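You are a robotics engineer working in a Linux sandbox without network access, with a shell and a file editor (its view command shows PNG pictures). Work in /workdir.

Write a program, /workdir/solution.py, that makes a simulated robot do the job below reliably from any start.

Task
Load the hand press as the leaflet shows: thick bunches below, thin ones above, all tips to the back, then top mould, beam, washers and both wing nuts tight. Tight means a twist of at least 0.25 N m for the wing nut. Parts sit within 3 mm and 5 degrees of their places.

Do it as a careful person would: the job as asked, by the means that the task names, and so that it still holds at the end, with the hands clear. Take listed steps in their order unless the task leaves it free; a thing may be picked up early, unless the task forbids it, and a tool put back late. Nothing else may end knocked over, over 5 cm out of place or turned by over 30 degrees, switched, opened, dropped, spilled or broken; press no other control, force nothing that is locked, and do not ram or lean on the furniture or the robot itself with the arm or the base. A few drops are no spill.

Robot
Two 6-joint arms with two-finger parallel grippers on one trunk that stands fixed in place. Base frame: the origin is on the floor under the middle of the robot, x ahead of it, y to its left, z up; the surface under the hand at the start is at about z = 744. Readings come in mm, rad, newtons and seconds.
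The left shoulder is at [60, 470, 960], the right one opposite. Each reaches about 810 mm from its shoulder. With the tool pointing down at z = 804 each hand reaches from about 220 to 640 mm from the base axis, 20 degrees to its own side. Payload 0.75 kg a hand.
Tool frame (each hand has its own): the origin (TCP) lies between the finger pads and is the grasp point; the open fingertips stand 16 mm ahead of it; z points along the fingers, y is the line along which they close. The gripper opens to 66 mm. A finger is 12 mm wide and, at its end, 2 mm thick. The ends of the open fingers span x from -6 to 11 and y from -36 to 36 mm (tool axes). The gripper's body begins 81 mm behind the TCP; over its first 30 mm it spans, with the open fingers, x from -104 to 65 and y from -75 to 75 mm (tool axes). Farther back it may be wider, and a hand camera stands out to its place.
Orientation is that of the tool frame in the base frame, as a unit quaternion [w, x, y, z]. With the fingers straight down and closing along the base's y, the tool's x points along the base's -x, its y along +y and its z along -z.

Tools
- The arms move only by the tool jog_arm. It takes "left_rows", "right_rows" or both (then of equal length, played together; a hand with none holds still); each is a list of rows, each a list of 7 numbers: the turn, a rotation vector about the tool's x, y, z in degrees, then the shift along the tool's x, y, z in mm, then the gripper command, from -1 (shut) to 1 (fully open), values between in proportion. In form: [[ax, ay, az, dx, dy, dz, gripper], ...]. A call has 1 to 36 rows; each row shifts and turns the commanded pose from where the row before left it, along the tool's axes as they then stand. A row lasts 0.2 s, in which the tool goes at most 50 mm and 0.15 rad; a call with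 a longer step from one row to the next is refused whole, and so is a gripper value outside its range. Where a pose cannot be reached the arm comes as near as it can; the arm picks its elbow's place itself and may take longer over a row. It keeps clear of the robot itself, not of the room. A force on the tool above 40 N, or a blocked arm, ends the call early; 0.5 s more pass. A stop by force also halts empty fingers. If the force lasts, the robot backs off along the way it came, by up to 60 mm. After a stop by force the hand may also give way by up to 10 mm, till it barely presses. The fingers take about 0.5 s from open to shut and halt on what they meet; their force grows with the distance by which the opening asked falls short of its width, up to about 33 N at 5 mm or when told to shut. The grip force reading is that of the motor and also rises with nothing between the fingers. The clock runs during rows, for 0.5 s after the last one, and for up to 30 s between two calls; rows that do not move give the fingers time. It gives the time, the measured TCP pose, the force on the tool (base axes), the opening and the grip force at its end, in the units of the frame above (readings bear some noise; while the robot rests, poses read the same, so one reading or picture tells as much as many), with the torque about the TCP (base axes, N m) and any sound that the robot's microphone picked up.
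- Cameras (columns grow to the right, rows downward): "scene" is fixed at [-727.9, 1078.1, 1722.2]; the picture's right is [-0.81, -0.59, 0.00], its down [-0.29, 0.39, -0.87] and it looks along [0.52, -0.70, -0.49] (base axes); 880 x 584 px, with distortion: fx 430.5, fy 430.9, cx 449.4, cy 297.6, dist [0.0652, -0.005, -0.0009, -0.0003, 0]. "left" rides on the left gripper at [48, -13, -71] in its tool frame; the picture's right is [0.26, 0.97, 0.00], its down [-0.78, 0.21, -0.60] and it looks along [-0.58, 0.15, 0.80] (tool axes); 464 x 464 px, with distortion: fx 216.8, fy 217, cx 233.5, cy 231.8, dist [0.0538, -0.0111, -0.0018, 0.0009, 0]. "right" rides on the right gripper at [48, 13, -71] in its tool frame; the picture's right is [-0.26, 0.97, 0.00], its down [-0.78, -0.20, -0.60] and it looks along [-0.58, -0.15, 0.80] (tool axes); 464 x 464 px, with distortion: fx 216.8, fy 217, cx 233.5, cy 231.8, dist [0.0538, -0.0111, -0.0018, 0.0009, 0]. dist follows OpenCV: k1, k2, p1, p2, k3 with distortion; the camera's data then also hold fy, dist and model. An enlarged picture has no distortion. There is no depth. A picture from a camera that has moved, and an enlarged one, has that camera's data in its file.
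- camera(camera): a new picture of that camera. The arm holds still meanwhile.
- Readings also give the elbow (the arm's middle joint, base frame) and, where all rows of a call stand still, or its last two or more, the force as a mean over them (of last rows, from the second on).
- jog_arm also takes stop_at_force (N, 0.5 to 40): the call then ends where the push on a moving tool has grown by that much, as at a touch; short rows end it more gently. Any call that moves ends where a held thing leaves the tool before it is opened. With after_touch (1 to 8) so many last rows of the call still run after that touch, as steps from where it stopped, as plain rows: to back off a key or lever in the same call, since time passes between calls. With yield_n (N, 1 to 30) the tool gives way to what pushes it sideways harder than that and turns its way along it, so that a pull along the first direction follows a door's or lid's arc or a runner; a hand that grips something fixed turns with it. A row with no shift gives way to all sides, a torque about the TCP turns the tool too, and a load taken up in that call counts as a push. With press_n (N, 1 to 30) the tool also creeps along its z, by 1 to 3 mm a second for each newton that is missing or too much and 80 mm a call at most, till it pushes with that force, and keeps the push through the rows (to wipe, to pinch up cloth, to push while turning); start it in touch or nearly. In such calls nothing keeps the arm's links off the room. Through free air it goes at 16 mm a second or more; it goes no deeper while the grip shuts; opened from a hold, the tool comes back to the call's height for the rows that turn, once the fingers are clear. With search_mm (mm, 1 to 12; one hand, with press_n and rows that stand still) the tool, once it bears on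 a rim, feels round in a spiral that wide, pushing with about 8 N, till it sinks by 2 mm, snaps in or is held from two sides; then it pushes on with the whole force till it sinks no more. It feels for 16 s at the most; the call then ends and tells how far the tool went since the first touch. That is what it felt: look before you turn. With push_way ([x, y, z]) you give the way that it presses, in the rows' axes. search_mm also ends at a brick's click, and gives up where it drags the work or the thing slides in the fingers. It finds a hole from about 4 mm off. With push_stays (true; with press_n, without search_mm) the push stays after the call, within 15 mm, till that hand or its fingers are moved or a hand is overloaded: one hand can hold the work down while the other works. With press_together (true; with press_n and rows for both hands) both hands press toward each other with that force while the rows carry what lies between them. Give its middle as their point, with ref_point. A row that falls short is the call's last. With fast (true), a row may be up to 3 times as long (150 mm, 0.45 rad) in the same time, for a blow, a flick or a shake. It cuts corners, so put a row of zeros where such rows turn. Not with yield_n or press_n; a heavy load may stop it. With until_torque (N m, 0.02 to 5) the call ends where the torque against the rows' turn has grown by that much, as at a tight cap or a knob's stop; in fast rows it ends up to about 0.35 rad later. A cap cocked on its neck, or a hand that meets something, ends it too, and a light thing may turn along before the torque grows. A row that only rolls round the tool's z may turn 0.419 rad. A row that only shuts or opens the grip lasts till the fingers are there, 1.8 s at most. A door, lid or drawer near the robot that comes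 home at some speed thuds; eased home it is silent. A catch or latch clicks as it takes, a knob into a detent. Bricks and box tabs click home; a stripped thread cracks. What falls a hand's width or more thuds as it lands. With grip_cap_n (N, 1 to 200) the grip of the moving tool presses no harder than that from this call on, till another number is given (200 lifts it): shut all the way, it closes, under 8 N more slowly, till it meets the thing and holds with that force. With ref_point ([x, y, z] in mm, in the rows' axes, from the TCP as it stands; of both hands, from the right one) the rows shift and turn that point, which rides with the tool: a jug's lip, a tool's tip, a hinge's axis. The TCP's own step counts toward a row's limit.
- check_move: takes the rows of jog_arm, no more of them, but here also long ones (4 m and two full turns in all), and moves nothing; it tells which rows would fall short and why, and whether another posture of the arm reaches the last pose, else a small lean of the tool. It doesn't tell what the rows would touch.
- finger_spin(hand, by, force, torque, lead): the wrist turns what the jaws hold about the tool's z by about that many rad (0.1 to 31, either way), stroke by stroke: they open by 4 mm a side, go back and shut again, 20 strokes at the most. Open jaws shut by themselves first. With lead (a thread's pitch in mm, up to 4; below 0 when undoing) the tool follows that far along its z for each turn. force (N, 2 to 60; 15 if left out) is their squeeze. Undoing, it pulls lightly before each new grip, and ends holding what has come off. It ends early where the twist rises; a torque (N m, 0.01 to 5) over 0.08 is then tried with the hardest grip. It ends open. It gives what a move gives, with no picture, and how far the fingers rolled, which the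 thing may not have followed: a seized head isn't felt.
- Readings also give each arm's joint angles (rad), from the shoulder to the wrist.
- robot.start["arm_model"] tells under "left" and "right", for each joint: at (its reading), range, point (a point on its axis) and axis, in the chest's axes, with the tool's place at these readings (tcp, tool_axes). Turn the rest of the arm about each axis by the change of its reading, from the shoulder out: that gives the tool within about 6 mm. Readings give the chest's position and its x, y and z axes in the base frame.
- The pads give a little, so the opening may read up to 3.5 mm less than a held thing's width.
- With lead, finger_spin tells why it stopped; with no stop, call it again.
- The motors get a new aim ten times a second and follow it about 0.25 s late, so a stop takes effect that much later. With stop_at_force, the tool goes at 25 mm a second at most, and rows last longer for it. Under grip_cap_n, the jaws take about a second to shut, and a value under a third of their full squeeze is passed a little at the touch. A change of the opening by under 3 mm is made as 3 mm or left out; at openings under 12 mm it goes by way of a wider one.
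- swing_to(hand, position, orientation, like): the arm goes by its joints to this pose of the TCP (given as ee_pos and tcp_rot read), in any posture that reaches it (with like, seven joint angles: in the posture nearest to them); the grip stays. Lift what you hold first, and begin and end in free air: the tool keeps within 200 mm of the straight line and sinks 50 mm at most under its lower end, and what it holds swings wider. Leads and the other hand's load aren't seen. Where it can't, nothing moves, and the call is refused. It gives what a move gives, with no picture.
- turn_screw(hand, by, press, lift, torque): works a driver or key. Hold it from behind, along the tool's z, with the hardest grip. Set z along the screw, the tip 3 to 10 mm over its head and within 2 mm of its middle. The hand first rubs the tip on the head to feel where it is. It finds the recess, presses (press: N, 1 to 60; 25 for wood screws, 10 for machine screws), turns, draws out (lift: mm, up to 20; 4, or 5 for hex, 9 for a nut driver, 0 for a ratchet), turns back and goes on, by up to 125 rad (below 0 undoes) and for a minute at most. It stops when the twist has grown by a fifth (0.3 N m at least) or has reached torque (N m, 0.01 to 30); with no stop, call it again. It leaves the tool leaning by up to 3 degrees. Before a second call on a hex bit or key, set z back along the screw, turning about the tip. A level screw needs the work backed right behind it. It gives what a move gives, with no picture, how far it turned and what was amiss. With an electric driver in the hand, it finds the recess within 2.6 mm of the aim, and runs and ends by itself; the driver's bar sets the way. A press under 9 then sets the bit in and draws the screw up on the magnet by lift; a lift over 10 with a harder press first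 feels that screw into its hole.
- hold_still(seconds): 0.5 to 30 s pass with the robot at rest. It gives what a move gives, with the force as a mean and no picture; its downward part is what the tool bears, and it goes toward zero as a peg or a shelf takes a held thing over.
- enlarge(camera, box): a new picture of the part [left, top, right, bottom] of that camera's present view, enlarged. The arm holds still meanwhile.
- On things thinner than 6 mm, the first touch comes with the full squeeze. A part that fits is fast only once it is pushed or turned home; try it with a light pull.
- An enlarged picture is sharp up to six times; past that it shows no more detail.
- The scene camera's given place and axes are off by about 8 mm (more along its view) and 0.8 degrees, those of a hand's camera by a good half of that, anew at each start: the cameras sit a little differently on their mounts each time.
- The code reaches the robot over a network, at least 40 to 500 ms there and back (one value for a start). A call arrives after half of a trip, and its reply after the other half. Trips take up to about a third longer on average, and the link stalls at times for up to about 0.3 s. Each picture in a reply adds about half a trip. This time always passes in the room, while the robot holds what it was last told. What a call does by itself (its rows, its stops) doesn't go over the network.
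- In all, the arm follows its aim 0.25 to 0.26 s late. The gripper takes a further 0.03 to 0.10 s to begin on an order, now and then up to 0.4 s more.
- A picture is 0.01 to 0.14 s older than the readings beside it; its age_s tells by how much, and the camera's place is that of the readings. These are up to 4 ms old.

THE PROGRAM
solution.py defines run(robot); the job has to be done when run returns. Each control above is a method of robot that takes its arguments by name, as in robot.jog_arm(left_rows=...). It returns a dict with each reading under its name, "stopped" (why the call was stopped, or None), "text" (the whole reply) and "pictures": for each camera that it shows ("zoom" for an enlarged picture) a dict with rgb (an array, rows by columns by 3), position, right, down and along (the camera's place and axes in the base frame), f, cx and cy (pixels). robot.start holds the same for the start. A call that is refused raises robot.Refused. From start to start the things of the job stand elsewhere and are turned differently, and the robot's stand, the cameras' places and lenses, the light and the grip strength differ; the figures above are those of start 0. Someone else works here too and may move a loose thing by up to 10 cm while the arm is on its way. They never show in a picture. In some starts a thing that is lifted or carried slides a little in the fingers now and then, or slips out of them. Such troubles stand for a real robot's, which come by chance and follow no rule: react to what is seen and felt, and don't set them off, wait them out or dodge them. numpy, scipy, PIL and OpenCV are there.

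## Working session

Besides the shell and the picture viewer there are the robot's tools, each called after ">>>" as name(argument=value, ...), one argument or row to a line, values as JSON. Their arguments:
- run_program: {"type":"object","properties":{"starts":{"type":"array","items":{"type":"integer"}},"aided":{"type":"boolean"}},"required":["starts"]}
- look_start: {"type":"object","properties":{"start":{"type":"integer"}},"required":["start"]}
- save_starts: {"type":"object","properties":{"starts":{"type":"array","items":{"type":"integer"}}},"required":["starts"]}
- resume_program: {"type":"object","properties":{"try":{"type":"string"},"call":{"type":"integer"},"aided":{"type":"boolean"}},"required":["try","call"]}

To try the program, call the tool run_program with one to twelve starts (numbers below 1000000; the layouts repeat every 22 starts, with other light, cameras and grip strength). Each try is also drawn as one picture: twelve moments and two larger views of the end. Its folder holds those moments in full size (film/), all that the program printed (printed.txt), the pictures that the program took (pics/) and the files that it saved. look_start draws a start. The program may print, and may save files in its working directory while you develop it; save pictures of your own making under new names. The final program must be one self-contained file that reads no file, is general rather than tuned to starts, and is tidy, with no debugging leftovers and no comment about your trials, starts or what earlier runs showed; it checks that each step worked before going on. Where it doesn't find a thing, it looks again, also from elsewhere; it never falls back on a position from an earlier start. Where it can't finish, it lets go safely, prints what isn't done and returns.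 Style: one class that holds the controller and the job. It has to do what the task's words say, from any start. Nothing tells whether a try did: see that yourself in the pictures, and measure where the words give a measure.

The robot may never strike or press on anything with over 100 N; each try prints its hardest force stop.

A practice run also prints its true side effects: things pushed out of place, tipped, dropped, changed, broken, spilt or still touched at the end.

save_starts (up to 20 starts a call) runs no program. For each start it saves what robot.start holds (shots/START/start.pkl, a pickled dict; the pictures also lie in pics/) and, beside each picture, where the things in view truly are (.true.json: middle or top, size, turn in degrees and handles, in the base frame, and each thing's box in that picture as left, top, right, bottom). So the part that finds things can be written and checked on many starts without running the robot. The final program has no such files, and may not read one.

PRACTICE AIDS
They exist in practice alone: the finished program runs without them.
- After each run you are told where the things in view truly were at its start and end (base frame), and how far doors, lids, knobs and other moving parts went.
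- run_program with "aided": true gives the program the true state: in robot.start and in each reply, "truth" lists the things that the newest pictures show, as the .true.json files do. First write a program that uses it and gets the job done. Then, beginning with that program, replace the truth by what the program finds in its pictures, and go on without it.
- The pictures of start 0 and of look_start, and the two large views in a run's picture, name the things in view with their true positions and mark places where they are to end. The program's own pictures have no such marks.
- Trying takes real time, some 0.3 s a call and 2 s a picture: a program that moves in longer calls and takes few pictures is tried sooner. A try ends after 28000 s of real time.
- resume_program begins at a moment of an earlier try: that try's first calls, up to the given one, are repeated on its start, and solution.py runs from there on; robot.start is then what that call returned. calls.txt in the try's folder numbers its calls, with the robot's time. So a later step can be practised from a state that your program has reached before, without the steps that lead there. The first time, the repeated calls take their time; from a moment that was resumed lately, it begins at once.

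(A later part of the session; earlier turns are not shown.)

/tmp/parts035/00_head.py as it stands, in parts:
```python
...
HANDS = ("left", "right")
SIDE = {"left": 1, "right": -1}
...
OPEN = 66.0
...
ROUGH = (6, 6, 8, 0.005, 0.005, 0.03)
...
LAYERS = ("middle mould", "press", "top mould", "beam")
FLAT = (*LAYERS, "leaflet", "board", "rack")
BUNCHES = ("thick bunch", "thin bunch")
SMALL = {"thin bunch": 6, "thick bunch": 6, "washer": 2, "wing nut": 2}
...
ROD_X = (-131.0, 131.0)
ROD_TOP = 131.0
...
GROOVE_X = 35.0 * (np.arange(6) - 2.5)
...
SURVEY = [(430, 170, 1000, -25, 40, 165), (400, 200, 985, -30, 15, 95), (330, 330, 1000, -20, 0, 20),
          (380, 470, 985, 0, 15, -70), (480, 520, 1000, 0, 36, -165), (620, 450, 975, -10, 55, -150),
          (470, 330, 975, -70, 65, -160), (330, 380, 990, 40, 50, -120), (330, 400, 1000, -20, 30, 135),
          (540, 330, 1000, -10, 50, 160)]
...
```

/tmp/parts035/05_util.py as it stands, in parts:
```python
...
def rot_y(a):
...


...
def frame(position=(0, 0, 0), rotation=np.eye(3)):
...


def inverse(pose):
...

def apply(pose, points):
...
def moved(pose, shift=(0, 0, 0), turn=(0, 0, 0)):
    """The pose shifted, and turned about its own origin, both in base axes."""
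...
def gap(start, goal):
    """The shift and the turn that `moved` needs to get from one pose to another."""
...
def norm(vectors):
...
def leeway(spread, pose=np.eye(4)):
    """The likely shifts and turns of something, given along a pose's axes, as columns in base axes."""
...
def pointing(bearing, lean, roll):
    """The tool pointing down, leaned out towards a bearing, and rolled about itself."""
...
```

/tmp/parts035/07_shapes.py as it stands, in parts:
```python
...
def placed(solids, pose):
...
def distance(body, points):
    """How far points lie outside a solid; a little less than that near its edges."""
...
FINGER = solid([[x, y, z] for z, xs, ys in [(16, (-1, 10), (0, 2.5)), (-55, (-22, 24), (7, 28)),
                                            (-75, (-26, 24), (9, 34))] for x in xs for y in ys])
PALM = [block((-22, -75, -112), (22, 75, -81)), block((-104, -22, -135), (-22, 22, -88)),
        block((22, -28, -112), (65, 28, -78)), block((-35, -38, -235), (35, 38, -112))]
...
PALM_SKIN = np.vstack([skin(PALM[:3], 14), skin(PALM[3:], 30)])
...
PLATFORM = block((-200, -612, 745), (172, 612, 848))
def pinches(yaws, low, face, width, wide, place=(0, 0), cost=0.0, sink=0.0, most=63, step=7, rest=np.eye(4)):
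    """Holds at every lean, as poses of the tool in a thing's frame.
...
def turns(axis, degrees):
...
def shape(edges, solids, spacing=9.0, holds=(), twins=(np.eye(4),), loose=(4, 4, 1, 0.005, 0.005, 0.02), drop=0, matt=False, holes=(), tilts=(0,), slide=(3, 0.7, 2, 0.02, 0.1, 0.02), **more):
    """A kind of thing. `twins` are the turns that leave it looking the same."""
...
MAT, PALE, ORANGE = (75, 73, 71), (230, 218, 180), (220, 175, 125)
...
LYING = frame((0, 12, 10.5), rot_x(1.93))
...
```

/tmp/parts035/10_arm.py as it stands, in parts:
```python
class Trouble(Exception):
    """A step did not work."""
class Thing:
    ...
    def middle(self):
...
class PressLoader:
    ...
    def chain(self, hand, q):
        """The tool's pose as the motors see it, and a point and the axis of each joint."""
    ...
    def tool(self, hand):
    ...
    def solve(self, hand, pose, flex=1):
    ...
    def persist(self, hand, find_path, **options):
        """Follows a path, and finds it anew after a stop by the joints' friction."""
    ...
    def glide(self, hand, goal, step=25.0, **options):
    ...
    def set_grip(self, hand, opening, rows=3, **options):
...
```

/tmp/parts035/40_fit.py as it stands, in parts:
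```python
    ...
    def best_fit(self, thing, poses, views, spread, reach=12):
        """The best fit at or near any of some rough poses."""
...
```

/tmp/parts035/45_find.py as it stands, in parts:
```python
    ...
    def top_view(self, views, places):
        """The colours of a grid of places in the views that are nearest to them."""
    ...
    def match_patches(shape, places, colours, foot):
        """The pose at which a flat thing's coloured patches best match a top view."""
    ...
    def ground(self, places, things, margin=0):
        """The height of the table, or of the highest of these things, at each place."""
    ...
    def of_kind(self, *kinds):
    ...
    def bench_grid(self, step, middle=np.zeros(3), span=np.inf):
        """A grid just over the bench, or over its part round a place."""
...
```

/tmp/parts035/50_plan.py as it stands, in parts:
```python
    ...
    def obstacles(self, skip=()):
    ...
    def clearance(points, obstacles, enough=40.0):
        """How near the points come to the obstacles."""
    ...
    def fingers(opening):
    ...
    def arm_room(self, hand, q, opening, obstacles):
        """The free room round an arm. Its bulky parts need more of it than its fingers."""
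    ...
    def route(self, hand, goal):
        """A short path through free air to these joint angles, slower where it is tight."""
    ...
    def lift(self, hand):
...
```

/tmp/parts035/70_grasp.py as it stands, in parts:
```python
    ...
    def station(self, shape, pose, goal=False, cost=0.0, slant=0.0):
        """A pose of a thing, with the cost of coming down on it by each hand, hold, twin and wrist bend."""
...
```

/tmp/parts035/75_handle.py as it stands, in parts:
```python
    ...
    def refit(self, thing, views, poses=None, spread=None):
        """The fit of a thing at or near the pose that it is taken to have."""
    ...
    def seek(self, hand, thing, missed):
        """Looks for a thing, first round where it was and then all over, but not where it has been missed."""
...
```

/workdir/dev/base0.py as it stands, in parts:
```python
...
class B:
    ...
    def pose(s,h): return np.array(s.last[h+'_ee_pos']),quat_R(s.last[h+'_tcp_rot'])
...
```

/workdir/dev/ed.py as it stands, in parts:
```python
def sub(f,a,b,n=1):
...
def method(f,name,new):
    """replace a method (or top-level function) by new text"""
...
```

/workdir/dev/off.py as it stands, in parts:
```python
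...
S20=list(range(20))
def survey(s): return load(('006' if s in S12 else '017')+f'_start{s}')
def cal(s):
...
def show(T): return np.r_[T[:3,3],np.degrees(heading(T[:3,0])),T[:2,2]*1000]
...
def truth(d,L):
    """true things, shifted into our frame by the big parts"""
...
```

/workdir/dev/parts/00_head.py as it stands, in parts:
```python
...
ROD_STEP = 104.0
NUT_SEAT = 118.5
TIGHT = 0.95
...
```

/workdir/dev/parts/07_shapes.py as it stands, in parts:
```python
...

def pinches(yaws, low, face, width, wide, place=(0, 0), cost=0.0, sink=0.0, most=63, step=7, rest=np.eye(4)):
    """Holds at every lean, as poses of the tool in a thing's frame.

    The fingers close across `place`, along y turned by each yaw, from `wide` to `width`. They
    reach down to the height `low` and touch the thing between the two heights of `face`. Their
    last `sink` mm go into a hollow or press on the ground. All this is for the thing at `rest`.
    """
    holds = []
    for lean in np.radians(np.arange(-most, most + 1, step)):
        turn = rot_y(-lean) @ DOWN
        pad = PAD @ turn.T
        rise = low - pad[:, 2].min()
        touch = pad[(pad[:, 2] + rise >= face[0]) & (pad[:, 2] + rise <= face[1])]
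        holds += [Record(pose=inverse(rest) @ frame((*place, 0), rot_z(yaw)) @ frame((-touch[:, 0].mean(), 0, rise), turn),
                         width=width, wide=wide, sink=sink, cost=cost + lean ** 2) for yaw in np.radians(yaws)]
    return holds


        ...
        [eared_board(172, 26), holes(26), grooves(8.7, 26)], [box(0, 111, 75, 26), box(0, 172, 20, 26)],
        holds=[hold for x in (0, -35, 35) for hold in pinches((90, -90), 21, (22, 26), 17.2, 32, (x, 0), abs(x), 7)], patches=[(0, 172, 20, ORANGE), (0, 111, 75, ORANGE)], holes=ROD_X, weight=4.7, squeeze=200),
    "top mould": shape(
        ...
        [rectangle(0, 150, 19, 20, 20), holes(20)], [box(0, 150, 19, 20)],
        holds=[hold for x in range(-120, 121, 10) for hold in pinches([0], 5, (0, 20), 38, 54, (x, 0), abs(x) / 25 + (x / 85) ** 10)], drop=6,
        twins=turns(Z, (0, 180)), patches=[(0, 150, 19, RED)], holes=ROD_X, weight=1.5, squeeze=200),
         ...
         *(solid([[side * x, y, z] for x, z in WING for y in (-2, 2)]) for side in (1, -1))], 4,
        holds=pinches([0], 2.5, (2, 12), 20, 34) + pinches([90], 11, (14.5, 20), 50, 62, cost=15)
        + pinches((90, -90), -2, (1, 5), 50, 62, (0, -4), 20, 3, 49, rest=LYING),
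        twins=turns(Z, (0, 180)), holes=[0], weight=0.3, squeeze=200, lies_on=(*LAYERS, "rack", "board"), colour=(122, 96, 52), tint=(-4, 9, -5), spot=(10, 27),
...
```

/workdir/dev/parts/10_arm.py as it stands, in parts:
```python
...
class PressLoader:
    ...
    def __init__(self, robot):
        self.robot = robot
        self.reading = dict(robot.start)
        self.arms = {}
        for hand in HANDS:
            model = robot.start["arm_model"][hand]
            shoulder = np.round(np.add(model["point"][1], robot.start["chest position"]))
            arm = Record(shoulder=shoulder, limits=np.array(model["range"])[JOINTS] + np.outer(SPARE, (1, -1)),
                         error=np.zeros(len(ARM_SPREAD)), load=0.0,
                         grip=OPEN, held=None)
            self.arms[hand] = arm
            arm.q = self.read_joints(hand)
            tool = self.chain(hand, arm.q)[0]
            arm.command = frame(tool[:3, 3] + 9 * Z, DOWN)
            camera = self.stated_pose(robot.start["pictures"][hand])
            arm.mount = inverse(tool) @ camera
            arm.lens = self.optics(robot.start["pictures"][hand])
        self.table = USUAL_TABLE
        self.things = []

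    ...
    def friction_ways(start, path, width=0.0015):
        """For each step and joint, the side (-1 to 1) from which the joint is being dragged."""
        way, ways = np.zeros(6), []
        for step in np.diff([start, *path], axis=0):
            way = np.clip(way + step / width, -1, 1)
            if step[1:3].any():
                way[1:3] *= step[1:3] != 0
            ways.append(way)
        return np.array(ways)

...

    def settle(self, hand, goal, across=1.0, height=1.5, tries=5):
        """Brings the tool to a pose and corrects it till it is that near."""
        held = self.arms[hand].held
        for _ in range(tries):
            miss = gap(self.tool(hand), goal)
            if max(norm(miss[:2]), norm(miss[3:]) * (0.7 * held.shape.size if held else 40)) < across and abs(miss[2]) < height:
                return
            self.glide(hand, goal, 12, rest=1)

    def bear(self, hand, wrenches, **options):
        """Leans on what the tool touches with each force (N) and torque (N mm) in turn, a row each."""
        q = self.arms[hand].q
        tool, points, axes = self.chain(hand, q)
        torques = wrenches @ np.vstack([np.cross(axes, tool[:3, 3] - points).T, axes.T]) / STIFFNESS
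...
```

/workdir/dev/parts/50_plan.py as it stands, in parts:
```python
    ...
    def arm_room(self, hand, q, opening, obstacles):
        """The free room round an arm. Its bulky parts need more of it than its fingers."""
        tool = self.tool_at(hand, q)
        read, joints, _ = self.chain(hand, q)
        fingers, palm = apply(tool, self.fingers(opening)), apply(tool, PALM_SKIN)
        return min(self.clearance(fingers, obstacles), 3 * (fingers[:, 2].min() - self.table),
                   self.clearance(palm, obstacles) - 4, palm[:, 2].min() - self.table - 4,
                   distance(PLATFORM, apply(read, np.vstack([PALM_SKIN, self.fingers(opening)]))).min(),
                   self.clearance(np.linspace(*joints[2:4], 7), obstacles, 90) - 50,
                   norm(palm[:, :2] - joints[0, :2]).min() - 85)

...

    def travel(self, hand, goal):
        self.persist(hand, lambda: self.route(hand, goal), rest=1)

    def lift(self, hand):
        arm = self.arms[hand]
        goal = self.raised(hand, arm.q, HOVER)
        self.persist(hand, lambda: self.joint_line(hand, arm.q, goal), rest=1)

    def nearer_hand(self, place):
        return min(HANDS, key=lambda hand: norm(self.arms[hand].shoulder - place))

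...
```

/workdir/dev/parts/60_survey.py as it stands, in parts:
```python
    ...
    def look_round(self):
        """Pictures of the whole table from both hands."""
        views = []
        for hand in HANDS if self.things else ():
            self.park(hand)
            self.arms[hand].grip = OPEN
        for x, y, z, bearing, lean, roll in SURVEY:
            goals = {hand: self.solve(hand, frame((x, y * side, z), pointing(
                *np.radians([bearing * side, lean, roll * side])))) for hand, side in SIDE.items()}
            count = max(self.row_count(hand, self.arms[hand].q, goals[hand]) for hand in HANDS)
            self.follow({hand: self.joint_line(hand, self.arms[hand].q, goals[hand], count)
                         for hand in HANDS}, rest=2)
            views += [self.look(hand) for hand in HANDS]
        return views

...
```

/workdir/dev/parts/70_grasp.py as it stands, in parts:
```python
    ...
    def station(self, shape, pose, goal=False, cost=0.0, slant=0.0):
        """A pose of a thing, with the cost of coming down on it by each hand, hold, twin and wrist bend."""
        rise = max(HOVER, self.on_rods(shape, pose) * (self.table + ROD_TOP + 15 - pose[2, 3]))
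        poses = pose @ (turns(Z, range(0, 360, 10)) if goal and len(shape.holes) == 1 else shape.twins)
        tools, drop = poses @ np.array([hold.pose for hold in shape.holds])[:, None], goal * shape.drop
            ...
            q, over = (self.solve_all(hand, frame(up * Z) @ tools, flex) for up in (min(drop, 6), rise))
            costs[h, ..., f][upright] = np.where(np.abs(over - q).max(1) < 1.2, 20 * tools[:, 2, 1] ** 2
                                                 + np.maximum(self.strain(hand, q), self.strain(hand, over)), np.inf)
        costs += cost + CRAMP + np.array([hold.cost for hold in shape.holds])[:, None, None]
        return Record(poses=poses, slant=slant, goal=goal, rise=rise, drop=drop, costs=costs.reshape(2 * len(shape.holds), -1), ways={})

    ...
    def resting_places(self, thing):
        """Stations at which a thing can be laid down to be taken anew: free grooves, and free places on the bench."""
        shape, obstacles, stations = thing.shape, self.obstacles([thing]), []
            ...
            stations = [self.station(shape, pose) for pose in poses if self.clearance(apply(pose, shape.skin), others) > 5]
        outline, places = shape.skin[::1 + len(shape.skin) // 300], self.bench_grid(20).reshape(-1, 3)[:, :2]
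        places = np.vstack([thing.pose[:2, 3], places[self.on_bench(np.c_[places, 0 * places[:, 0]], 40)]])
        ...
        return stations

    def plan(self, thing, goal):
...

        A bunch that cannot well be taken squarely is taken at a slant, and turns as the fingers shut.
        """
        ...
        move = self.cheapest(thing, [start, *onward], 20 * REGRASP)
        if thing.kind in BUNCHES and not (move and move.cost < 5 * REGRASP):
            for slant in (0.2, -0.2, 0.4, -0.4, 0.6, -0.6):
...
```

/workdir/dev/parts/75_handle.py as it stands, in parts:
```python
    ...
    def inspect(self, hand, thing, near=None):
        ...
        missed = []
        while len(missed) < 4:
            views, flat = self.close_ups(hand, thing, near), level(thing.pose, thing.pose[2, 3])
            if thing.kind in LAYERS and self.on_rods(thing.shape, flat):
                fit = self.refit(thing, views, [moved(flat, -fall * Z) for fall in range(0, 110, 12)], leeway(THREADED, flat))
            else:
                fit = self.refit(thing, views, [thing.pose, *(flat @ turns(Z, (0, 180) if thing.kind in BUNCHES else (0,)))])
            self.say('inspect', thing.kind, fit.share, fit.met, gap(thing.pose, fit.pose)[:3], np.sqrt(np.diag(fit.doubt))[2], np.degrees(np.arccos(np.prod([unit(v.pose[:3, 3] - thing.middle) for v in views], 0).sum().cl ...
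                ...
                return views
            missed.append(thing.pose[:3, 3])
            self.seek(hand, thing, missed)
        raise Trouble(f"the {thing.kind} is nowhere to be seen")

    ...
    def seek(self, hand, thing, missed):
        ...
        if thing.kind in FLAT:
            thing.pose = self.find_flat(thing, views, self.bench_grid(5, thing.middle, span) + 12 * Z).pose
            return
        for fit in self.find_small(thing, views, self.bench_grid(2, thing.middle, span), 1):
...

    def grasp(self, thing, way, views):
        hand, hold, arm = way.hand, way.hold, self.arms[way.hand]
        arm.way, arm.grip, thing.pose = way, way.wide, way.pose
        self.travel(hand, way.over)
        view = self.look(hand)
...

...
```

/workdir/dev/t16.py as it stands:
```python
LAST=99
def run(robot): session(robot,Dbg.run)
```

```bash
cd /workdir/dev; cat > e1.py <<'E'
from ed import *
# A
sub('50','''        return min(self.clearance(fingers, obstacles), 3''','''        rods = apply(inverse(tool) @ self.press.pose, RODS)
        rods[:, 1] = np.abs(rods[:, 1])
        return min(self.clearance(rods - Y * opening / 2, [FINGER]) - 9, self.clearance(rods, PALM) - 11,
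                   self.clearance(fingers, obstacles), 3''')
sub('50','self.fingers(opening)]))).min(),','self.fingers(opening)]))).min() - 8,')
sub('00','NUT_SEAT =','RODS = np.array([(x, 0, z) for x in ROD_X for z in np.arange(ROD_TOP - 5, 30, -6)])\nNUT_SEAT =')
method('10','settle','''
    def settle(self, hand, goal, across=1.0, height=1.5, tries=5):
        """Brings the tool to a pose and corrects it till it is that near."""
        held = self.arms[hand].held
        span = 0.7 * held.shape.size if held else 40
        for tried in range(tries + 1):
            miss = gap(self.tool(hand), goal)
            if tried > 1 and norm(miss[:3]) > 7:
                raise Trouble("the hand is held up")
            if tried == tries or max(norm(miss[:2]), norm(miss[3:]) * span) < across and abs(miss[2]) < height:
                return
            self.glide(hand, goal, 12, rest=1)
''')
# B
sub('10','''                way[1:3] *= step[1:3] != 0''','''                way[1:3] = np.where(step[1:3] != 0, way[1:3], 0.7 * way[2:0:-1])''')
sub('70','''            costs[h, ..., f][upright] = np.where(np.abs(over - q).max(1) < 1.2, 20 * tools[:, 2, 1] ** 2
''','''            stretch = 30 * (1 + goal) * np.exp((0.5 + 0.04 * shape.weight - np.minimum(q, over)[:, 2]) / 0.11)
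            costs[h, ..., f][upright] = np.where(np.abs(over - q).max(1) < 1.2, 20 * tools[:, 2, 1] ** 2 + stretch
''')
# C
sub('07','''holds=[hold for x in (0, -35, 35) for hold in pinches((90, -90), 21, (22, 26), 17.2, 32, (x, 0), abs(x), 7)],''',
'''holds=pinches((90, -90), 21, (22, 26), 17.2, 32, sink=7) + [
            hold for x in GROOVE_X[1:5] for hold in pinches((90, -90), 21, (22, 26), 52.2, OPEN, (x, 0), abs(x) / 2, 7)],
       ''')
# H
sub('07','step=7, rest=np.eye(4)):','step=7, rest=np.eye(4), firm=True):')
sub('07','sink=sink, cost=cost + lean ** 2)','sink=sink, cost=cost + lean ** 2, firm=firm)')
sub('07','50, 62, cost=15)','50, 62, cost=15, firm=False)')
sub('07','rest=LYING),','rest=LYING, firm=False),')
sub('70','np.array([hold.cost for hold in shape.holds])','np.array([hold.cost if hold.firm or not goal else np.inf for hold in shape.holds])')
sub('70','if thing.kind in BUNCHES and not (move','if thing.kind in SMALL and not (move')
sub('70','A bunch that cannot','A small thing that cannot')
# F
sub('75','''        arm.way, arm.grip, thing.pose = way, way.wide, way.pose
''','''        arm.way, thing.pose = way, way.pose
        self.set_grip(hand, way.wide, 1)
''')
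# I
sub('10','''        self.table = USUAL''','''            side = SIDE[hand]
            arm.survey = [self.solve(hand, frame((x, y * side, z), pointing(*np.radians([bearing * side, lean, roll * side]))))
                          for x, y, z, bearing, lean, roll in SURVEY]
        self.table = USUAL''')
sub('60','''        for x, y, z, bearing, lean, roll in SURVEY:
            goals = {hand: self.solve(hand, frame((x, y * side, z), pointing(
                *np.radians([bearing * side, lean, roll * side])))) for hand, side in SIDE.items()}
''','''        for k in range(len(SURVEY)):
            goals = {hand: arm.survey[k] for hand, arm in self.arms.items()}
''')
# J
sub('75','''        while len(missed) < 4:
''','''        while len(missed) < 4:
            if missed:
                self.seek(hand, thing, missed)
''')
sub('75','''            missed.append(thing.pose[:3, 3])
            self.seek(hand, thing, missed)
''','''            missed.append(thing.pose[:3, 3])
''')
sub('75','''                fit = self.refit(thing, views, [thing.pose, *(flat @ turns(Z, (0, 180) if thing.kind in BUNCHES else (0,)))])''',
'''                guesses = [frame(along * Y) @ turn for along in (0, -16, 16) for turn in turns(Z, (0, 180))]
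                fit = self.refit(thing, views, [thing.pose, *(flat @ guesses if thing.kind in BUNCHES else [flat])])''')
# L
method('50','travel','''
    def travel(self, hand, goal):
        """Takes an arm through free air to these joint angles. If it is stuck, it rises for the next attempt."""
        try:
            self.persist(hand, lambda: self.route(hand, goal), rest=1)
        except Trouble:
            if not self.arms[hand].held:
                self.lift(hand)
            raise
''')
E
python3 e1.py; ./py p7.py; time ./py p1.py
```

```text
 0 641 mid 135 143 156 | top 131 141 164 169 r15 148 | beam  98 109 115 120 r15 117 126 132
 1 667 mid 116 125 139 | top 113 125 149 155 r15 132 | beam  68  84  93  99 r15  94 106 113
 2 641 mid 136 143 156 | top 134 144 164 170 r15 150 | beam  91 101 106 110 r15 111 120 125
 3 689 mid 108 116 130 | top 102 117 136 143 r15 123 | beam  98 119 132 143 r15 112 131 143
 4 617 mid 132 141 157 | top 130 138 168 173 r15 148 | beam 130 142 149 155 r15 143 154 161
 5 642 mid 145 151 160 | top 142 153 164 171 r15 157 | beam  63  71  75  78 r15  94 100 104
 6 580 mid 150 158 173 | top 149 155 184 188 r15 165 | beam 152 162 169 174 r15 163 173 180
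 7 589 mid 155 163 176 | top 154 161 185 189 r15 169 | beam 138 147 152 156 r15 152 160 165
 8 711 mid   0  77 103 | top   0  73 117 124 r15  89 | beam   0  60  77  89 r15  65  88 100
 9 584 mid 146 155 170 | top 146 151 182 186 r15 161 | beam 154 165 172 178 r15 165 176 183
10 610 mid 157 162 173 | top 153 162 178 184 r15 167 | beam 110 116 120 122 r15 127 134 137
11 621 mid 130 139 155 | top 127 135 166 170 r15 145 | beam 129 141 148 155 r15 142 153 161
12 707 mid 102 109 122 | top  97 113 128 137 r15 118 | beam   0   0   0   0 r15   0   0  56
13 580 mid 161 168 181 | top 159 166 189 194 r15 173 | beam 144 152 157 161 r15 157 165 170
14 571 mid 182 186 193 | top 178 188 196 202 r15 190 | beam 121 124 124 123 r15 139 142 143
15 582 mid 164 171 182 | top 161 169 189 194 r15 176 | beam 138 145 150 153 r15 152 159 163
16 665 mid 111 121 138 | top 108 118 150 155 r15 128 | beam 105 121 131 140 r15 120 135 144
17 651 mid 134 140 152 | top 131 142 160 166 r15 147 | beam  76  87  92  96 r15 100 109 114
18 707 mid  84  96 115 | top  77  94 125 132 r15 104 | beam   0   0  50  64 r15  48  73  84
19 664 mid 107 118 136 | top 105 115 148 153 r15 126 | beam  94 110 119 126 r15 112 126 134
 1 | 41rl 41rl 43rl 42rl 26r 23r | 19l | 39rl 38rl 43rl 32r 25r 22r | 45ll | 26l | 17l 38lr | 65ll 29l 10s
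 0 | 44rl 39rl 41rl 41rl 45rl 60r | 16l | 39rl 39rl 39rl 39rl 40rl 88rl | 39ll | 22l | 16l 22l | 15l 26l 17s
 2 | 41rl 38rl 39rl 41rl 43rl 63rl | 16l | 39rl 39rl 39rl 38rl 41r 33r | 80ll | 23l | 16l 20l | 16l 20l 12s
 3 | 38rl 39rl 36r 25r 41rr 24r | 20l | 45rl 40rl 30r 24r 25r 45r | 50ll | 41lr | 17l 37lr | 16l 35lr 10s
 4 | 39rl 38rl 41rl 31r 41rl 47rr | 16l | 39rl 38rl 38r 31r 25r 21r | 16l | 19l | 16l 19l | XXX 18l 9s
 5 | 41rl 39rl 40rl 52rl 42rl 39r | 16l | 39rl 38rl 39rl 39rl 30l 32r | 106ll | 38l | 17l 19l | 15l 24l 12s
 6 | 39rl 39rl 38rl 38rl 42rl 47rl | 16l | 38rl 38rl 39rl 33r 25r 23r | 17l | 15l | 17l 18l | 18l 17l 10s
 8 | 47rl 53rl 36r 45rr 22r 21r | 71r | 45rl 45r 32r 25r 23r 20r | 109lrr | 54lr | 21l 38lr | 17l 40lr 7s
 7 | 40rl 38rl 38rl 42rl 39rl 46rl | 16l | 38rl 38rl 38rl 41rl 34r 31r | 63l | 16l | 16l 18l | 16l 17l 12s
 9 | 39rl 36r 26r 23r 21r 34r | 18l | 38rl 31r 25r 22r 20r 19r | 16l | 15l | 16l 18l | 16l 17l 3s
11 | 41rl 38rl 39rl 41rl 51rl 47rl | 16l | 40rl 37rl 33r 26r 22r 21r | 17l | 16l | 16l 21l | 15l 68ll 8s
10 | 44rl 41rl 43rl 42rl 40r_l 41r | 15l | 39rl 38rl 35l 46l 38r 30r | 72l | 17l | 16l 18l | 15l 66ll 10s
12 | 43rl 45rl 47rl 47r_l 54rl 33r | 21l | 39rl 40rl 42rl 44rl 43r 33r | 23l | 155lr | 17l 39lr | 24l 37lr 12s
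13 | 39rl 38rl 41rl 39rl 40rl 32r | 15l | 38rl 38rl 38rl 32l 37r 33r | 64l | 15l | 16l 17l | S0.2(37,y0)l 17l 11s
14 | 39r_l 38r_l 38r_l 19l 39r_l 31l | 15l | 40rl 38rl 38rl 26l 23l 24l | 33l | 19l | 16l 17l | 16l 16l 8s
15 | 40rl 39rl 40rl 41rl 45rl 54rl | 15l | 38rl 30l 30l 38rl 39rl 33r | 16l | 16l | 16l 17l | 15l 17l 9s
16 | 39r 27r 23r 24r 21r 50rr | 21r | 31r 26r 22r 21r 19r 23r | 42lr | 21l | 16l 41r | 64ll 46lr 3s
18 | 43rl 47rl 45rl 49r 29r 26r | 36l | 39rl 40rl 41rl 35r 27r 27r | 80lrl | 83l | 17l 38lr | 16l 36lr 11s
17 | 42rl 53rl 41rl 43rl 45rl 126rll | 16l | 40rl 39rl 39rl 40rl 43rl 40r | 18l | 27l | 16l 23l | 15l 21l 15s
19 | 40rl 41rl 33r 25r 22r 22r | 20l | 39rl 42r 32r 27r 22r 20r | 21l | 22l | 16l 37lr | 160lll 35lr 12s
real	1m47.845s
user	3m21.823s
sys	0m1.011s
```

```bash
cd /workdir/dev; cat > e2.py <<'E'
from ed import *
sub('07','''holds=[hold for x in range(-120, 121, 10) for hold in pinches([0], 5, (0, 20), 38, 54, (x, 0), abs(x) / 25 + (x / 85) ** 10)], drop=6,''',
'''holds=[hold for x in range(-90, 91, 10) for hold in pinches([0], 5, (0, 20), 38, 54, (x, 0), abs(x) / 25 + (x / 65) ** 10)]
        + [hold for x, rest in product((-50, -40, -30, 30, 40, 50), ON_EDGE)
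           for hold in pinches([0], -7, (-1, 1), 43, 57, (x, 0), 6, most=35, rest=rest)], drop=6,''')
sub('07','''LYING = ''','''ON_EDGE = turns(X, (27.8, -27.8)) @ frame(-10 * Z)
LYING = ''')
sub('70','''        outline, places =''','''        if thing.kind == "beam":
            stations = [self.station(shape, self.top.pose @ frame((x, -45, 34))) for x in (-20, 0, 20)]
        outline, places =''')
sub('70','free grooves, and free places on the bench.','in free grooves, on the top mould and on the bench.')
method('45','find_flat','''
    def find_flat(self, thing, views, places, foot=0.0):
        """Finds a large flat thing that lies this high over the table. What stands higher is painted out first."""
        others = [other for other in self.of_kind(*FLAT) if other is not thing]
        colours = self.top_view(views, places + foot * Z)
        colours[self.ground(places, others, 4) > self.table + foot + 1] = MAT
        pose = self.match_patches(thing.shape, places, colours, self.table + foot)
        return self.best_fit(thing, [pose], views, leeway(ROUGH), 20)
''')
sub('75','''            thing.pose = self.find_flat(thing, views, self.bench_grid(5, thing.middle, span) + 12 * Z).pose
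''','''            stack = self.ground(self.press.middle[None], [other for other in self.of_kind(*LAYERS) if other.done])[0]
            thing.pose = max((self.find_flat(thing, views, self.bench_grid(5, thing.middle, span) + 12 * Z, foot)
                              for foot in (0, stack - self.table)), key=lambda fit: fit.merit).pose
''')
E
python3 e2.py; K=beam,top\ mould ./py p1.py 1 5 8 12 17 18 0 2; for s in 12 18 8; do ./lg 035_start$s MARK | tail -1; done; cat > h1.py <<'E'
from off import *
for s in (4,19,13,1,16,10,11):
    d,V,L=cal(s)
    for t in d.of_kind('wing nut'): print(s,show(t.pose).round(),[(u['centre'].round(),u['yaw'],u['tilt']) for u in truth(d,L) if 'nut' in u['name'] and norm(u['centre'][:2]-t.pose[:2,3])<30])
E
./py h1.py
```

```text
 1 | | | | 45ll | 28l | | 0s
 5 | | | | 106ll | 42l | | 1s
 8 | | | | 109lrr | 62lr | | 2s
17 | | | | 18l | 29l | | 0s
18 | | | | 80lrl | 60ll | | 2s
 0 | | | | 39ll | 22l | | 0s
 2 | | | | 80ll | 24l | | 0s
12 | | | | 23l | 111ll | | 4s
[636] MARK 14
[472] MARK 13
[219] MARK 6
4 [ 237.  456.  747.  -72. -927. -344.] []
4 [496. 307. 736. -21.  37. -24.] []
19 [ 271.  404.  745.  -94. -875.   79.] []
19 [394. 600. 732.  35.  34.  41.] []
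13 [218. 535. 741. 109.  -1.  53.] []
13 [307. 536. 749.  74.  30.  23.] []
1 [ 602.  265.  732. -170.   18.   -1.] []
1 [ 308.  507.  733.   98. -118.  151.] []
16 [249. 521. 734. -85.   6.   7.] []
16 [227. 308. 737. 100. 146. 462.] []
10 [577. 355. 745. -45.   7.  -6.] []
10 [373. 585. 750.  25. 101. 223.] []
11 [329. 269. 749. -91.  11.   3.] []
11 [207. 493. 749.  70.  10. -21.] []
```

```bash
cd /workdir/dev; cat > h1.py <<'E'
from off import *
for s in (4,19):
    d,V,L=cal(s); t=d.of_kind('wing nut')[0]; sh=t.shape; ob=d.obstacles([t])
    print(s,d.table,d.arms['left'].limits.T,[(o.kind,(o.middle-t.middle).round()) for o in d.things if o is not t and d.clearance(t.middle[None],placed(o.shape.solids,o.pose),99)<60])
    st=d.station(sh,t.pose)
    for g,o in zip(*np.nonzero(np.isfinite(st.costs))):
        h=HANDS[g//len(sh.holds)]; hold=sh.holds[g%len(sh.holds)]; T=moved(st.poses[o//2]@hold.pose,hold.sink*Z); q=d.solve(h,T,(1,-1)[o%2])
        if q is None: continue
        F=apply(T,d.fingers(hold.wide))
        print(g,o,round(st.costs[g,o]),T[:3,2].round(1),'room %.0f plat %.0f fing %.0f tab %.1f'%(d.arm_room(h,q,hold.wide,ob),distance(PLATFORM,apply(d.chain(h,q)[0],np.vstack([PALM_SKIN,d.fingers(hold.wide)]))).min(),d.clearance(F,ob),F[:,2].min()-d.table))
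E
./py h1.py
```

```text
4 736.2469711783937 [[-3.02 -1.81  0.06 -3.02 -1.81 -3.02]
 [ 3.02  1.22  3.08  3.02  2.18  3.02]] [('board', array([ 61., -29.,  -9.]))]
22 0 37 [ 0.8  0.1 -0.5] room -75 plat -51 fing 20 tab -8.6
22 1 37 [ 0.8  0.1 -0.5] room -75 plat -51 fing 20 tab -8.6
23 0 33 [ 0.9  0.2 -0.4] room -76 plat -51 fing 21 tab -7.6
23 1 33 [ 0.9  0.2 -0.4] room -76 plat -51 fing 21 tab -7.6
33 2 34 [ 0.9  0.2 -0.4] room -75 plat -51 fing 21 tab -7.1
33 3 34 [ 0.9  0.2 -0.4] room -75 plat -51 fing 21 tab -7.1
34 2 31 [ 0.8  0.1 -0.5] room -76 plat -51 fing 20 tab -7.7
34 3 31 [ 0.8  0.1 -0.5] room -76 plat -51 fing 20 tab -7.7
38 0 26 [-0.8 -0.4 -0.5] room -41 plat 31 fing -1 tab -1.4
38 1 36 [-0.8 -0.4 -0.5] room -41 plat 29 fing -1 tab -1.4
40 0 26 [-0.7 -0.4 -0.6] room -24 plat 33 fing 3 tab -1.7
40 1 34 [-0.7 -0.4 -0.6] room -24 plat 30 fing 3 tab -1.7
42 0 26 [-0.6 -0.4 -0.7] room -13 plat 34 fing 7 tab -2.1
42 1 32 [-0.6 -0.4 -0.7] room -13 plat 31 fing 7 tab -2.1
44 0 26 [-0.6 -0.4 -0.7] room -7 plat 35 fing 12 tab -2.3
44 1 31 [-0.6 -0.4 -0.7] room -7 plat 32 fing 12 tab -2.3
45 1 57 [ 0.3 -0.1 -0.9] room -62 plat -46 fing 19 tab -1.6
46 0 26 [-0.5 -0.4 -0.8] room -8 plat 32 fing 14 tab -2.6
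46 1 29 [-0.5 -0.4 -0.8] room -8 plat 31 fing 14 tab -2.6
48 0 26 [-0.3 -0.3 -0.9] room -8 plat 20 fing 15 tab -2.7
48 1 28 [-0.3 -0.3 -0.9] room -8 plat 18 fing 15 tab -2.7
49 0 36 [ 0.1 -0.2 -1. ] room -49 plat -17 fing 19 tab -1.2
49 1 33 [ 0.1 -0.2 -1. ] room -49 plat -17 fing 19 tab -1.2
50 0 26 [-0.2 -0.3 -0.9] room -9 plat 8 fing 16 tab -2.8
50 1 27 [-0.2 -0.3 -0.9] room -9 plat 6 fing 16 tab -2.8
51 0 28 [-0.  -0.2 -1. ] room -33 plat -6 fing 17 tab -1.9
51 1 27 [-0.  -0.2 -1. ] room -33 plat -6 fing 17 tab -1.9
52 0 26 [-0.1 -0.3 -1. ] room -12 plat -4 fing 16 tab -3.0
52 1 26 [-0.1 -0.3 -1. ] room -13 plat -5 fing 16 tab -3.0
53 0 26 [-0.1 -0.3 -1. ] room -21 plat 0 fing 16 tab -3.1
53 1 26 [-0.1 -0.3 -1. ] room -21 plat 2 fing 16 tab -3.1
54 0 27 [-0.  -0.2 -1. ] room -22 plat -14 fing 17 tab -1.8
54 1 27 [-0.  -0.2 -1. ] room -24 plat -16 fing 17 tab -1.8
55 0 26 [-0.2 -0.3 -0.9] room -9 plat 6 fing 16 tab -2.9
55 1 26 [-0.2 -0.3 -0.9] room -9 plat 8 fing 16 tab -2.9
56 0 35 [ 0.1 -0.2 -1. ] room -32 plat -24 fing 17 tab -1.1
56 1 32 [ 0.1 -0.2 -1. ] room -33 plat -25 fing 17 tab -1.1
57 0 27 [-0.3 -0.3 -0.9] room -8 plat 14 fing 15 tab -2.8
57 1 27 [-0.3 -0.3 -0.9] room -8 plat 13 fing 15 tab -2.8
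59 0 27 [-0.5 -0.4 -0.8] room -8 plat 19 fing 15 tab -2.6
59 1 28 [-0.5 -0.4 -0.8] room -8 plat 20 fing 15 tab -2.6
61 0 28 [-0.6 -0.4 -0.7] room -7 plat 26 fing 13 tab -2.4
61 1 29 [-0.6 -0.4 -0.7] room -7 plat 29 fing 13 tab -2.4
63 0 28 [-0.6 -0.4 -0.7] room -7 plat 32 fing 11 tab -2.2
63 1 30 [-0.6 -0.4 -0.7] room -7 plat 32 fing 11 tab -2.2
65 0 29 [-0.7 -0.4 -0.6] room -6 plat 34 fing 7 tab -1.9
65 1 32 [-0.7 -0.4 -0.6] room -6 plat 31 fing 7 tab -1.9
67 0 29 [-0.8 -0.4 -0.5] room -7 plat 33 fing 2 tab -1.5
67 1 33 [-0.8 -0.4 -0.5] room -7 plat 30 fing 2 tab -1.5
19 731.3377123944877 [[-3.02 -1.81  0.06 -3.02 -1.81 -3.02]
 [ 3.02  1.22  3.08  3.02  2.18  3.02]] [('board', array([ 60., -62.,  -8.]))]
19 0 29 [ 0.8 -0.  -0.6] room -69 plat -51 fing 16 tab -15.6
19 1 29 [ 0.8 -0.  -0.6] room -69 plat -51 fing 16 tab -15.6
37 2 32 [ 0.8 -0.  -0.6] room -69 plat -50 fing 19 tab -10.1
37 3 33 [ 0.8 -0.  -0.6] room -69 plat -49 fing 19 tab -10.1
38 0 25 [-0.7  0.1 -0.8] room -12 plat 70 fing 10 tab 1.0
39 0 36 [ 0.8 -0.  -0.5] room -69 plat -51 fing 19 tab 1.9
39 1 36 [ 0.8 -0.  -0.5] room -69 plat -51 fing 19 tab 1.9
40 0 25 [-0.6  0.1 -0.8] room 4 plat 71 fing 11 tab 1.3
41 0 44 [ 0.8 -0.  -0.6] room -68 plat -48 fing 20 tab 1.6
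41 1 44 [ 0.8 -0.  -0.6] room -68 plat -48 fing 20 tab 1.6
42 0 25 [-0.5  0.1 -0.9] room 5 plat 67 fing 13 tab 1.5
43 0 44 [ 0.7 -0.  -0.7] room -68 plat -50 fing 21 tab 1.4
43 1 45 [ 0.7 -0.  -0.7] room -68 plat -50 fing 21 tab 1.4
44 0 25 [-0.3  0.1 -0.9] room 5 plat 54 fing 14 tab 1.7
45 0 36 [ 0.6 -0.  -0.8] room -59 plat -51 fing 21 tab 1.2
46 0 25 [-0.2  0.  -1. ] room 6 plat 42 fing 15 tab 1.9
47 0 30 [ 0.5 -0.  -0.9] room -58 plat -50 fing 22 tab 1.0
48 0 25 [-0.1  0.  -1. ] room 6 plat 30 fing 16 tab 2.0
49 0 32 [ 0.4 -0.  -0.9] room -57 plat -49 fing 22 tab 0.9
50 0 28 [ 0.  0. -1.] room 6 plat 19 fing 18 tab 1.9
55 0 29 [ 0.  0. -1.] room -20 plat -12 fing 19 tab 1.9
56 1 38 [ 0.4 -0.  -0.9] room -25 plat -17 fing 22 tab 0.9
57 0 26 [-0.1  0.  -1. ] room -7 plat 1 fing 18 tab 2.0
58 1 28 [ 0.5 -0.  -0.9] room -37 plat -29 fing 22 tab 1.0
59 0 27 [-0.2  0.  -1. ] room 3 plat 11 fing 17 tab 1.9
60 1 34 [ 0.6 -0.  -0.8] room -50 plat -40 fing 22 tab 1.1
61 0 29 [-0.3  0.1 -0.9] room 5 plat 22 fing 15 tab 1.8
62 0 45 [ 0.7 -0.  -0.7] room -65 plat -44 fing 21 tab 1.3
62 1 42 [ 0.7 -0.  -0.7] room -65 plat -45 fing 21 tab 1.3
63 0 31 [-0.5  0.1 -0.9] room 5 plat 30 fing 13 tab 1.6
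65 0 34 [-0.6  0.1 -0.8] room 4 plat 46 fing 12 tab 1.4
66 0 39 [ 0.8 -0.  -0.5] room -69 plat -44 fing 20 tab 1.7
66 1 39 [ 0.8 -0.  -0.5] room -69 plat -44 fing 20 tab 1.7
67 0 36 [-0.7  0.1 -0.8] room 3 plat 63 fing 10 tab 1.1
```

```bash
cd /workdir/dev; cat > e2.py <<'E'
from ed import *
sub('07','''        + pinches((90, -90), -2, (1, 5), 50, 62, (0, -4), 20, 3, 49, rest=LYING, firm=False),''',
'''        + [hold for dip in (0, -5, 5) for hold in pinches(
            (90, -90), -2 - abs(dip), (1 - abs(dip), 5), 50, 62, (0, -4), 20 + abs(dip), 3, 49,
            rest=frame(rotation=rot_y(dip / 25)) @ LYING, firm=False)],''')
E
python3 e2.py; K=wing\ nut ./py p1.py 4 19 13 16; sed -i 's/LAST=99/LAST=15/' t16.py; python3 build.py t16.py 035_start12 14
```

```text
 4 | | | | | | | XXX 18l 3s
13 | | | | | | | S0.2(37,y0)l 17l 1s
16 | | | | | | | 64ll 46lr 1s
19 | | | | | | | 160lll 35lr 9s
resume at call 636
```

>>> resume_program(
  try="035_start12",
  call=636,
  aided=true,
)

```text
start 12: the program ran to its end; ended at 1514 s after 44 calls; force stops 1, the hardest at 40 N; side effects: none; picture: runs/037_start12/film.png
truly, at the start (base frame, mm): middle mould middle [452.0, 102.0, 748.0], turned -103.0 degrees; top mould middle [713.0, 441.0, 751.0], turned -108.0 degrees; press beam middle [569.0, 465.0, 744.0], turned -103.0 degrees; thick bunch middle [411.0, -113.0, 745.0], turned 170.0 degrees; thick bunch middle [598.0, -138.0, 745.0], turned -3.0 degrees; thick bunch middle [573.0, -324.0, 753.0], turned -8.0 degrees; thick bunch middle [500.0, -442.0, 745.0], turned 69.0 degrees; thick bunch middle [413.0, -437.0, 745.0], turned -112.0 degrees; thick bunch middle [565.0, -359.0, 753.0], turned 172.0 degrees; thin bunch middle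 [413.0, -154.0, 751.0], turned 172.0 degrees; thin bunch middle [408.0, -190.0, 751.0], turned -8.0 degrees; thin bunch middle [403.0, -226.0, 751.0], turned -8.0 degrees; thin bunch middle [397.0, -261.0, 751.0], turned 172.0 degrees; thin bunch middle [392.0, -297.0, 751.0], turned -8.0 degrees; thin bunch middle [387.0, -332.0, 751.0], turned -8.0 degrees; press washer middle [454.0, 391.0, 752.0], turned -98.0 degrees
truly, at the end (base frame, mm): middle mould middle [636.0, 60.0, 784.0], turned -98.0 degrees; top mould middle [638.0, 60.0, 814.0], turned -99.0 degrees; press beam middle [638.0, 61.0, 841.0], turned 82.0 degrees; press washer middle [454.0, 391.0, 752.0], turned -98.0 degrees; press washer middle [446.0, 336.0, 752.0], turned -98.0 degrees; wing nut middle [436.0, 549.0, 750.0], turned 83.0 degrees; wing nut middle [395.0, 399.0, 747.0], turned -59.0 degrees; hand press leaflet middle [861.0, -13.0, 867.0], turned -109.0 degrees; wing nut board middle [460.0, 430.0, 744.0], turned -98.0 degrees; thin bunch board middle [399.0, -245.0, 741.0], turned -98.0 degrees; thick bunch board middle [578.0, -270.0, 742.0], turned -99.0 degrees
                                    ^^^^^^^^^^^^^^^^^^^^^^^^^
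SystemError: last
```

```bash
cd /workdir/dev; ./lg 037_start12 | cut -c1-170 | head -70; sed -i 's/(4,19)/(4,)/' h1.py; ./py h1.py | grep -v "room -[0-9][0-9]\|room -[3-9]" | head
```

```text
[639] inspect beam 0.9 60 [-0.15 -2.22 -0.28] 0.97 0.0
[639] plan left 112.61 False [-49.6 0 23.04] [568.9 463.2 734.3 -103.3 0.2 1]
[642] hover 0.98 65 [0.15 1.56 -0.1] [-48.69 0.06]
[645] at grasp [0.21 0.52 0.69 0 0 0]
[646] shut 37.6 20.2
[653] at put 0 [-4.4 0.8 0.5 -3.5 9.2 -2.3] [-49.28 -0.49]
[659] inspect beam 0.97 84 [-4.09 -0.07 -0.09] 0.96 43.48
[659] plan left 43.76 True [-51.71 -5.52 20.48] [591.2 85.7 830.1 -98.6 3.4 -1.3]
[662] hover 1.0 58 [-0.17 -0.78 -0.09] [-30.7 27.4]
[665] at grasp [0.4 -0.19 0.24 0 0 -0]
[666] shut 42.2 19.5
[671] hold 0.98 121 [-0.7 0 -0.6 -3.5 -3.2 3.5] [0.5 1.4 0.4 1.5 4.8 1.7]
[672] over [-0.3 -0.3 3.8 2.5 0.9 -3.3]
[673] lower 127.0 [-1.2 -0.3 127.8 -0.2 5.6 -0.5] [3.1, -0.9, 2.9]
[674] lower 109.0 [-0.8 -0.2 105.2 2.4 4.4 0.4] [5.2, -1.2, 2.4]
[675] lower 95.5 [-1.2 -0.5 96.3 -2 2.6 -0.9] [-7.2, 3.5, 4.8]
[676] lower 93.5 [0 -0.6 96.7 -2.8 -1.6 1.5] [-18.0, 7.1, 4.1]
[676] at put 0 [0 -0.6 0.7 -2.8 -1.6 1.5] [-30.55 27.63]
[680] SEAT beam 0.9 118 0.39 [-0.4 -0.1 0 2.2 -2.5 2.6]
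[680] MARK 15
[680] Traceback (most recent call last):
 File "solution.py", line 2005, in session
 try: body(d)
 ~~~~^^^
 File "solution.py", line 1955, in run
 self.mark(str(19 - len(to_do))) #DBG
 ~~~~~~~~~^^^^^^^^^^^^^^^^^^^^^^
 File "solution.py", line 1998, in mark
 if name == str(globals().get('LAST')): raise SystemError('last')
 ^^^^^^^^^^^^^^^^^^^^^^^^^
SystemError: last
4 736.2469711783937 [[-3.02 -1.81  0.06 -3.02 -1.81 -3.02]
 [ 3.02  1.22  3.08  3.02  2.18  3.02]] [('board', array([ 61., -29.,  -9.]))]
95 1 48 [-0.8 -0.2 -0.6] room -1 plat 31 fing 8 tab -0.5
```

```bash
cd /workdir/dev; ./py h1.py | awk '$1>67' | grep "plat [23]" | head -24; cat > h2.py <<'E'
from off import *
d,V,L=cal(4); t=d.of_kind('wing nut')[0]; print(t.pose, apply(t.pose,t.shape.skin)[:,2].min()-d.table)
for s in S20:
    d,V,L=cal(s)
    print(s,[t.pose[2,:3].round(2).tolist() for t in d.of_kind('wing nut') if t.pose[2,2]<.95],end=' ')
E
./py h2.py
```

```text
68 0 30 [-0.8 -0.3 -0.5] room -41 plat 30 fing 3 tab 0.3
70 0 30 [-0.8 -0.2 -0.6] room -24 plat 33 fing 4 tab -0.2
72 0 30 [-0.7 -0.2 -0.7] room -11 plat 34 fing 6 tab -0.6
74 0 30 [-0.6 -0.2 -0.8] room -8 plat 36 fing 7 tab -1.0
76 0 30 [-0.5 -0.2 -0.8] room -4 plat 37 fing 9 tab -1.2
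78 0 30 [-0.4 -0.1 -0.9] room -4 plat 26 fing 11 tab -1.5
82 0 30 [-0.2 -0.1 -1. ] room -6 plat 3 fing 14 tab -1.9
89 1 47 [-0.5 -0.2 -0.8] room -4 plat 24 fing 11 tab -1.4
91 1 47 [-0.6 -0.2 -0.8] room -3 plat 32 fing 9 tab -1.1
93 1 47 [-0.7 -0.2 -0.7] room -3 plat 32 fing 8 tab -0.8
95 1 48 [-0.8 -0.2 -0.6] room -1 plat 31 fing 8 tab -0.5
97 1 48 [-0.8 -0.3 -0.5] room -5 plat 30 fing 5 tab -0.0
98 0 34 [-0.8 -0.5 -0.4] room -48 plat 26 fing -4 tab -11.5
98 1 36 [-0.8 -0.5 -0.4] room -48 plat 24 fing -4 tab -11.5
100 0 33 [-0.7 -0.5 -0.5] room -35 plat 28 fing -4 tab -11.8
100 1 35 [-0.7 -0.5 -0.5] room -35 plat 26 fing -4 tab -11.8
102 0 33 [-0.6 -0.5 -0.6] room -36 plat 29 fing -2 tab -11.9
102 1 34 [-0.6 -0.5 -0.6] room -36 plat 27 fing -2 tab -11.9
104 0 33 [-0.5 -0.5 -0.7] room -36 plat 30 fing 3 tab -12.1
104 1 34 [-0.5 -0.5 -0.7] room -36 plat 28 fing 3 tab -12.1
106 0 33 [-0.4 -0.5 -0.8] room -37 plat 22 fing 8 tab -12.4
106 1 33 [-0.4 -0.5 -0.8] room -37 plat 21 fing 8 tab -12.4
125 0 34 [-0.7 -0.5 -0.5] room -35 plat 29 fing -4 tab -11.8
125 1 35 [-0.7 -0.5 -0.5] room -35 plat 27 fing -4 tab -11.8
[[  0.31  -0.22  -0.93 237.24]
 [ -0.92   0.17  -0.34 456.28]
 [  0.23   0.96  -0.15 747.15]
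 [  0.     0.     0.     1.  ]] 0.28510966344731514
0 [[-0.35, 0.15, 0.93]] 1 [] 2 [] 3 [] 4 [[0.23, 0.96, -0.15]] 5 [] 6 [] 7 [] 8 [] 9 [[-0.3, 0.1, 0.95]] 10 [] 11 [] 12 [[0.07, 0.42, 0.91]] 13 [] 14 [] 15 [] 16 [[-0.44, 0.2, 0.87]] 17 [] 18 [] 19 [[-0.03, 0.88, -0.48]] 
```

```bash
cd /workdir/dev; sed -i 's/20 + abs(dip), 3, 49,/20 + abs(dip), 5, 49,/' parts/07*; K=wing\ nut ./py p1.py 4 19 0 9 12; sed -i 's/LAST=15/LAST=99/' t16.py; python3 build.py t16.py; rm -rf /tmp/parts038; cp -r parts /tmp/parts038; nproc
```

```text
 4 | | | | | | | 165lll 18l 9s
 0 | | | | | | | 15l 26l 0s
19 | | | | | | | 159lll 35lr 9s
 9 | | | | | | | 16l 17l 0s
12 | | | | | | | 24l 37lr 1s
2
```

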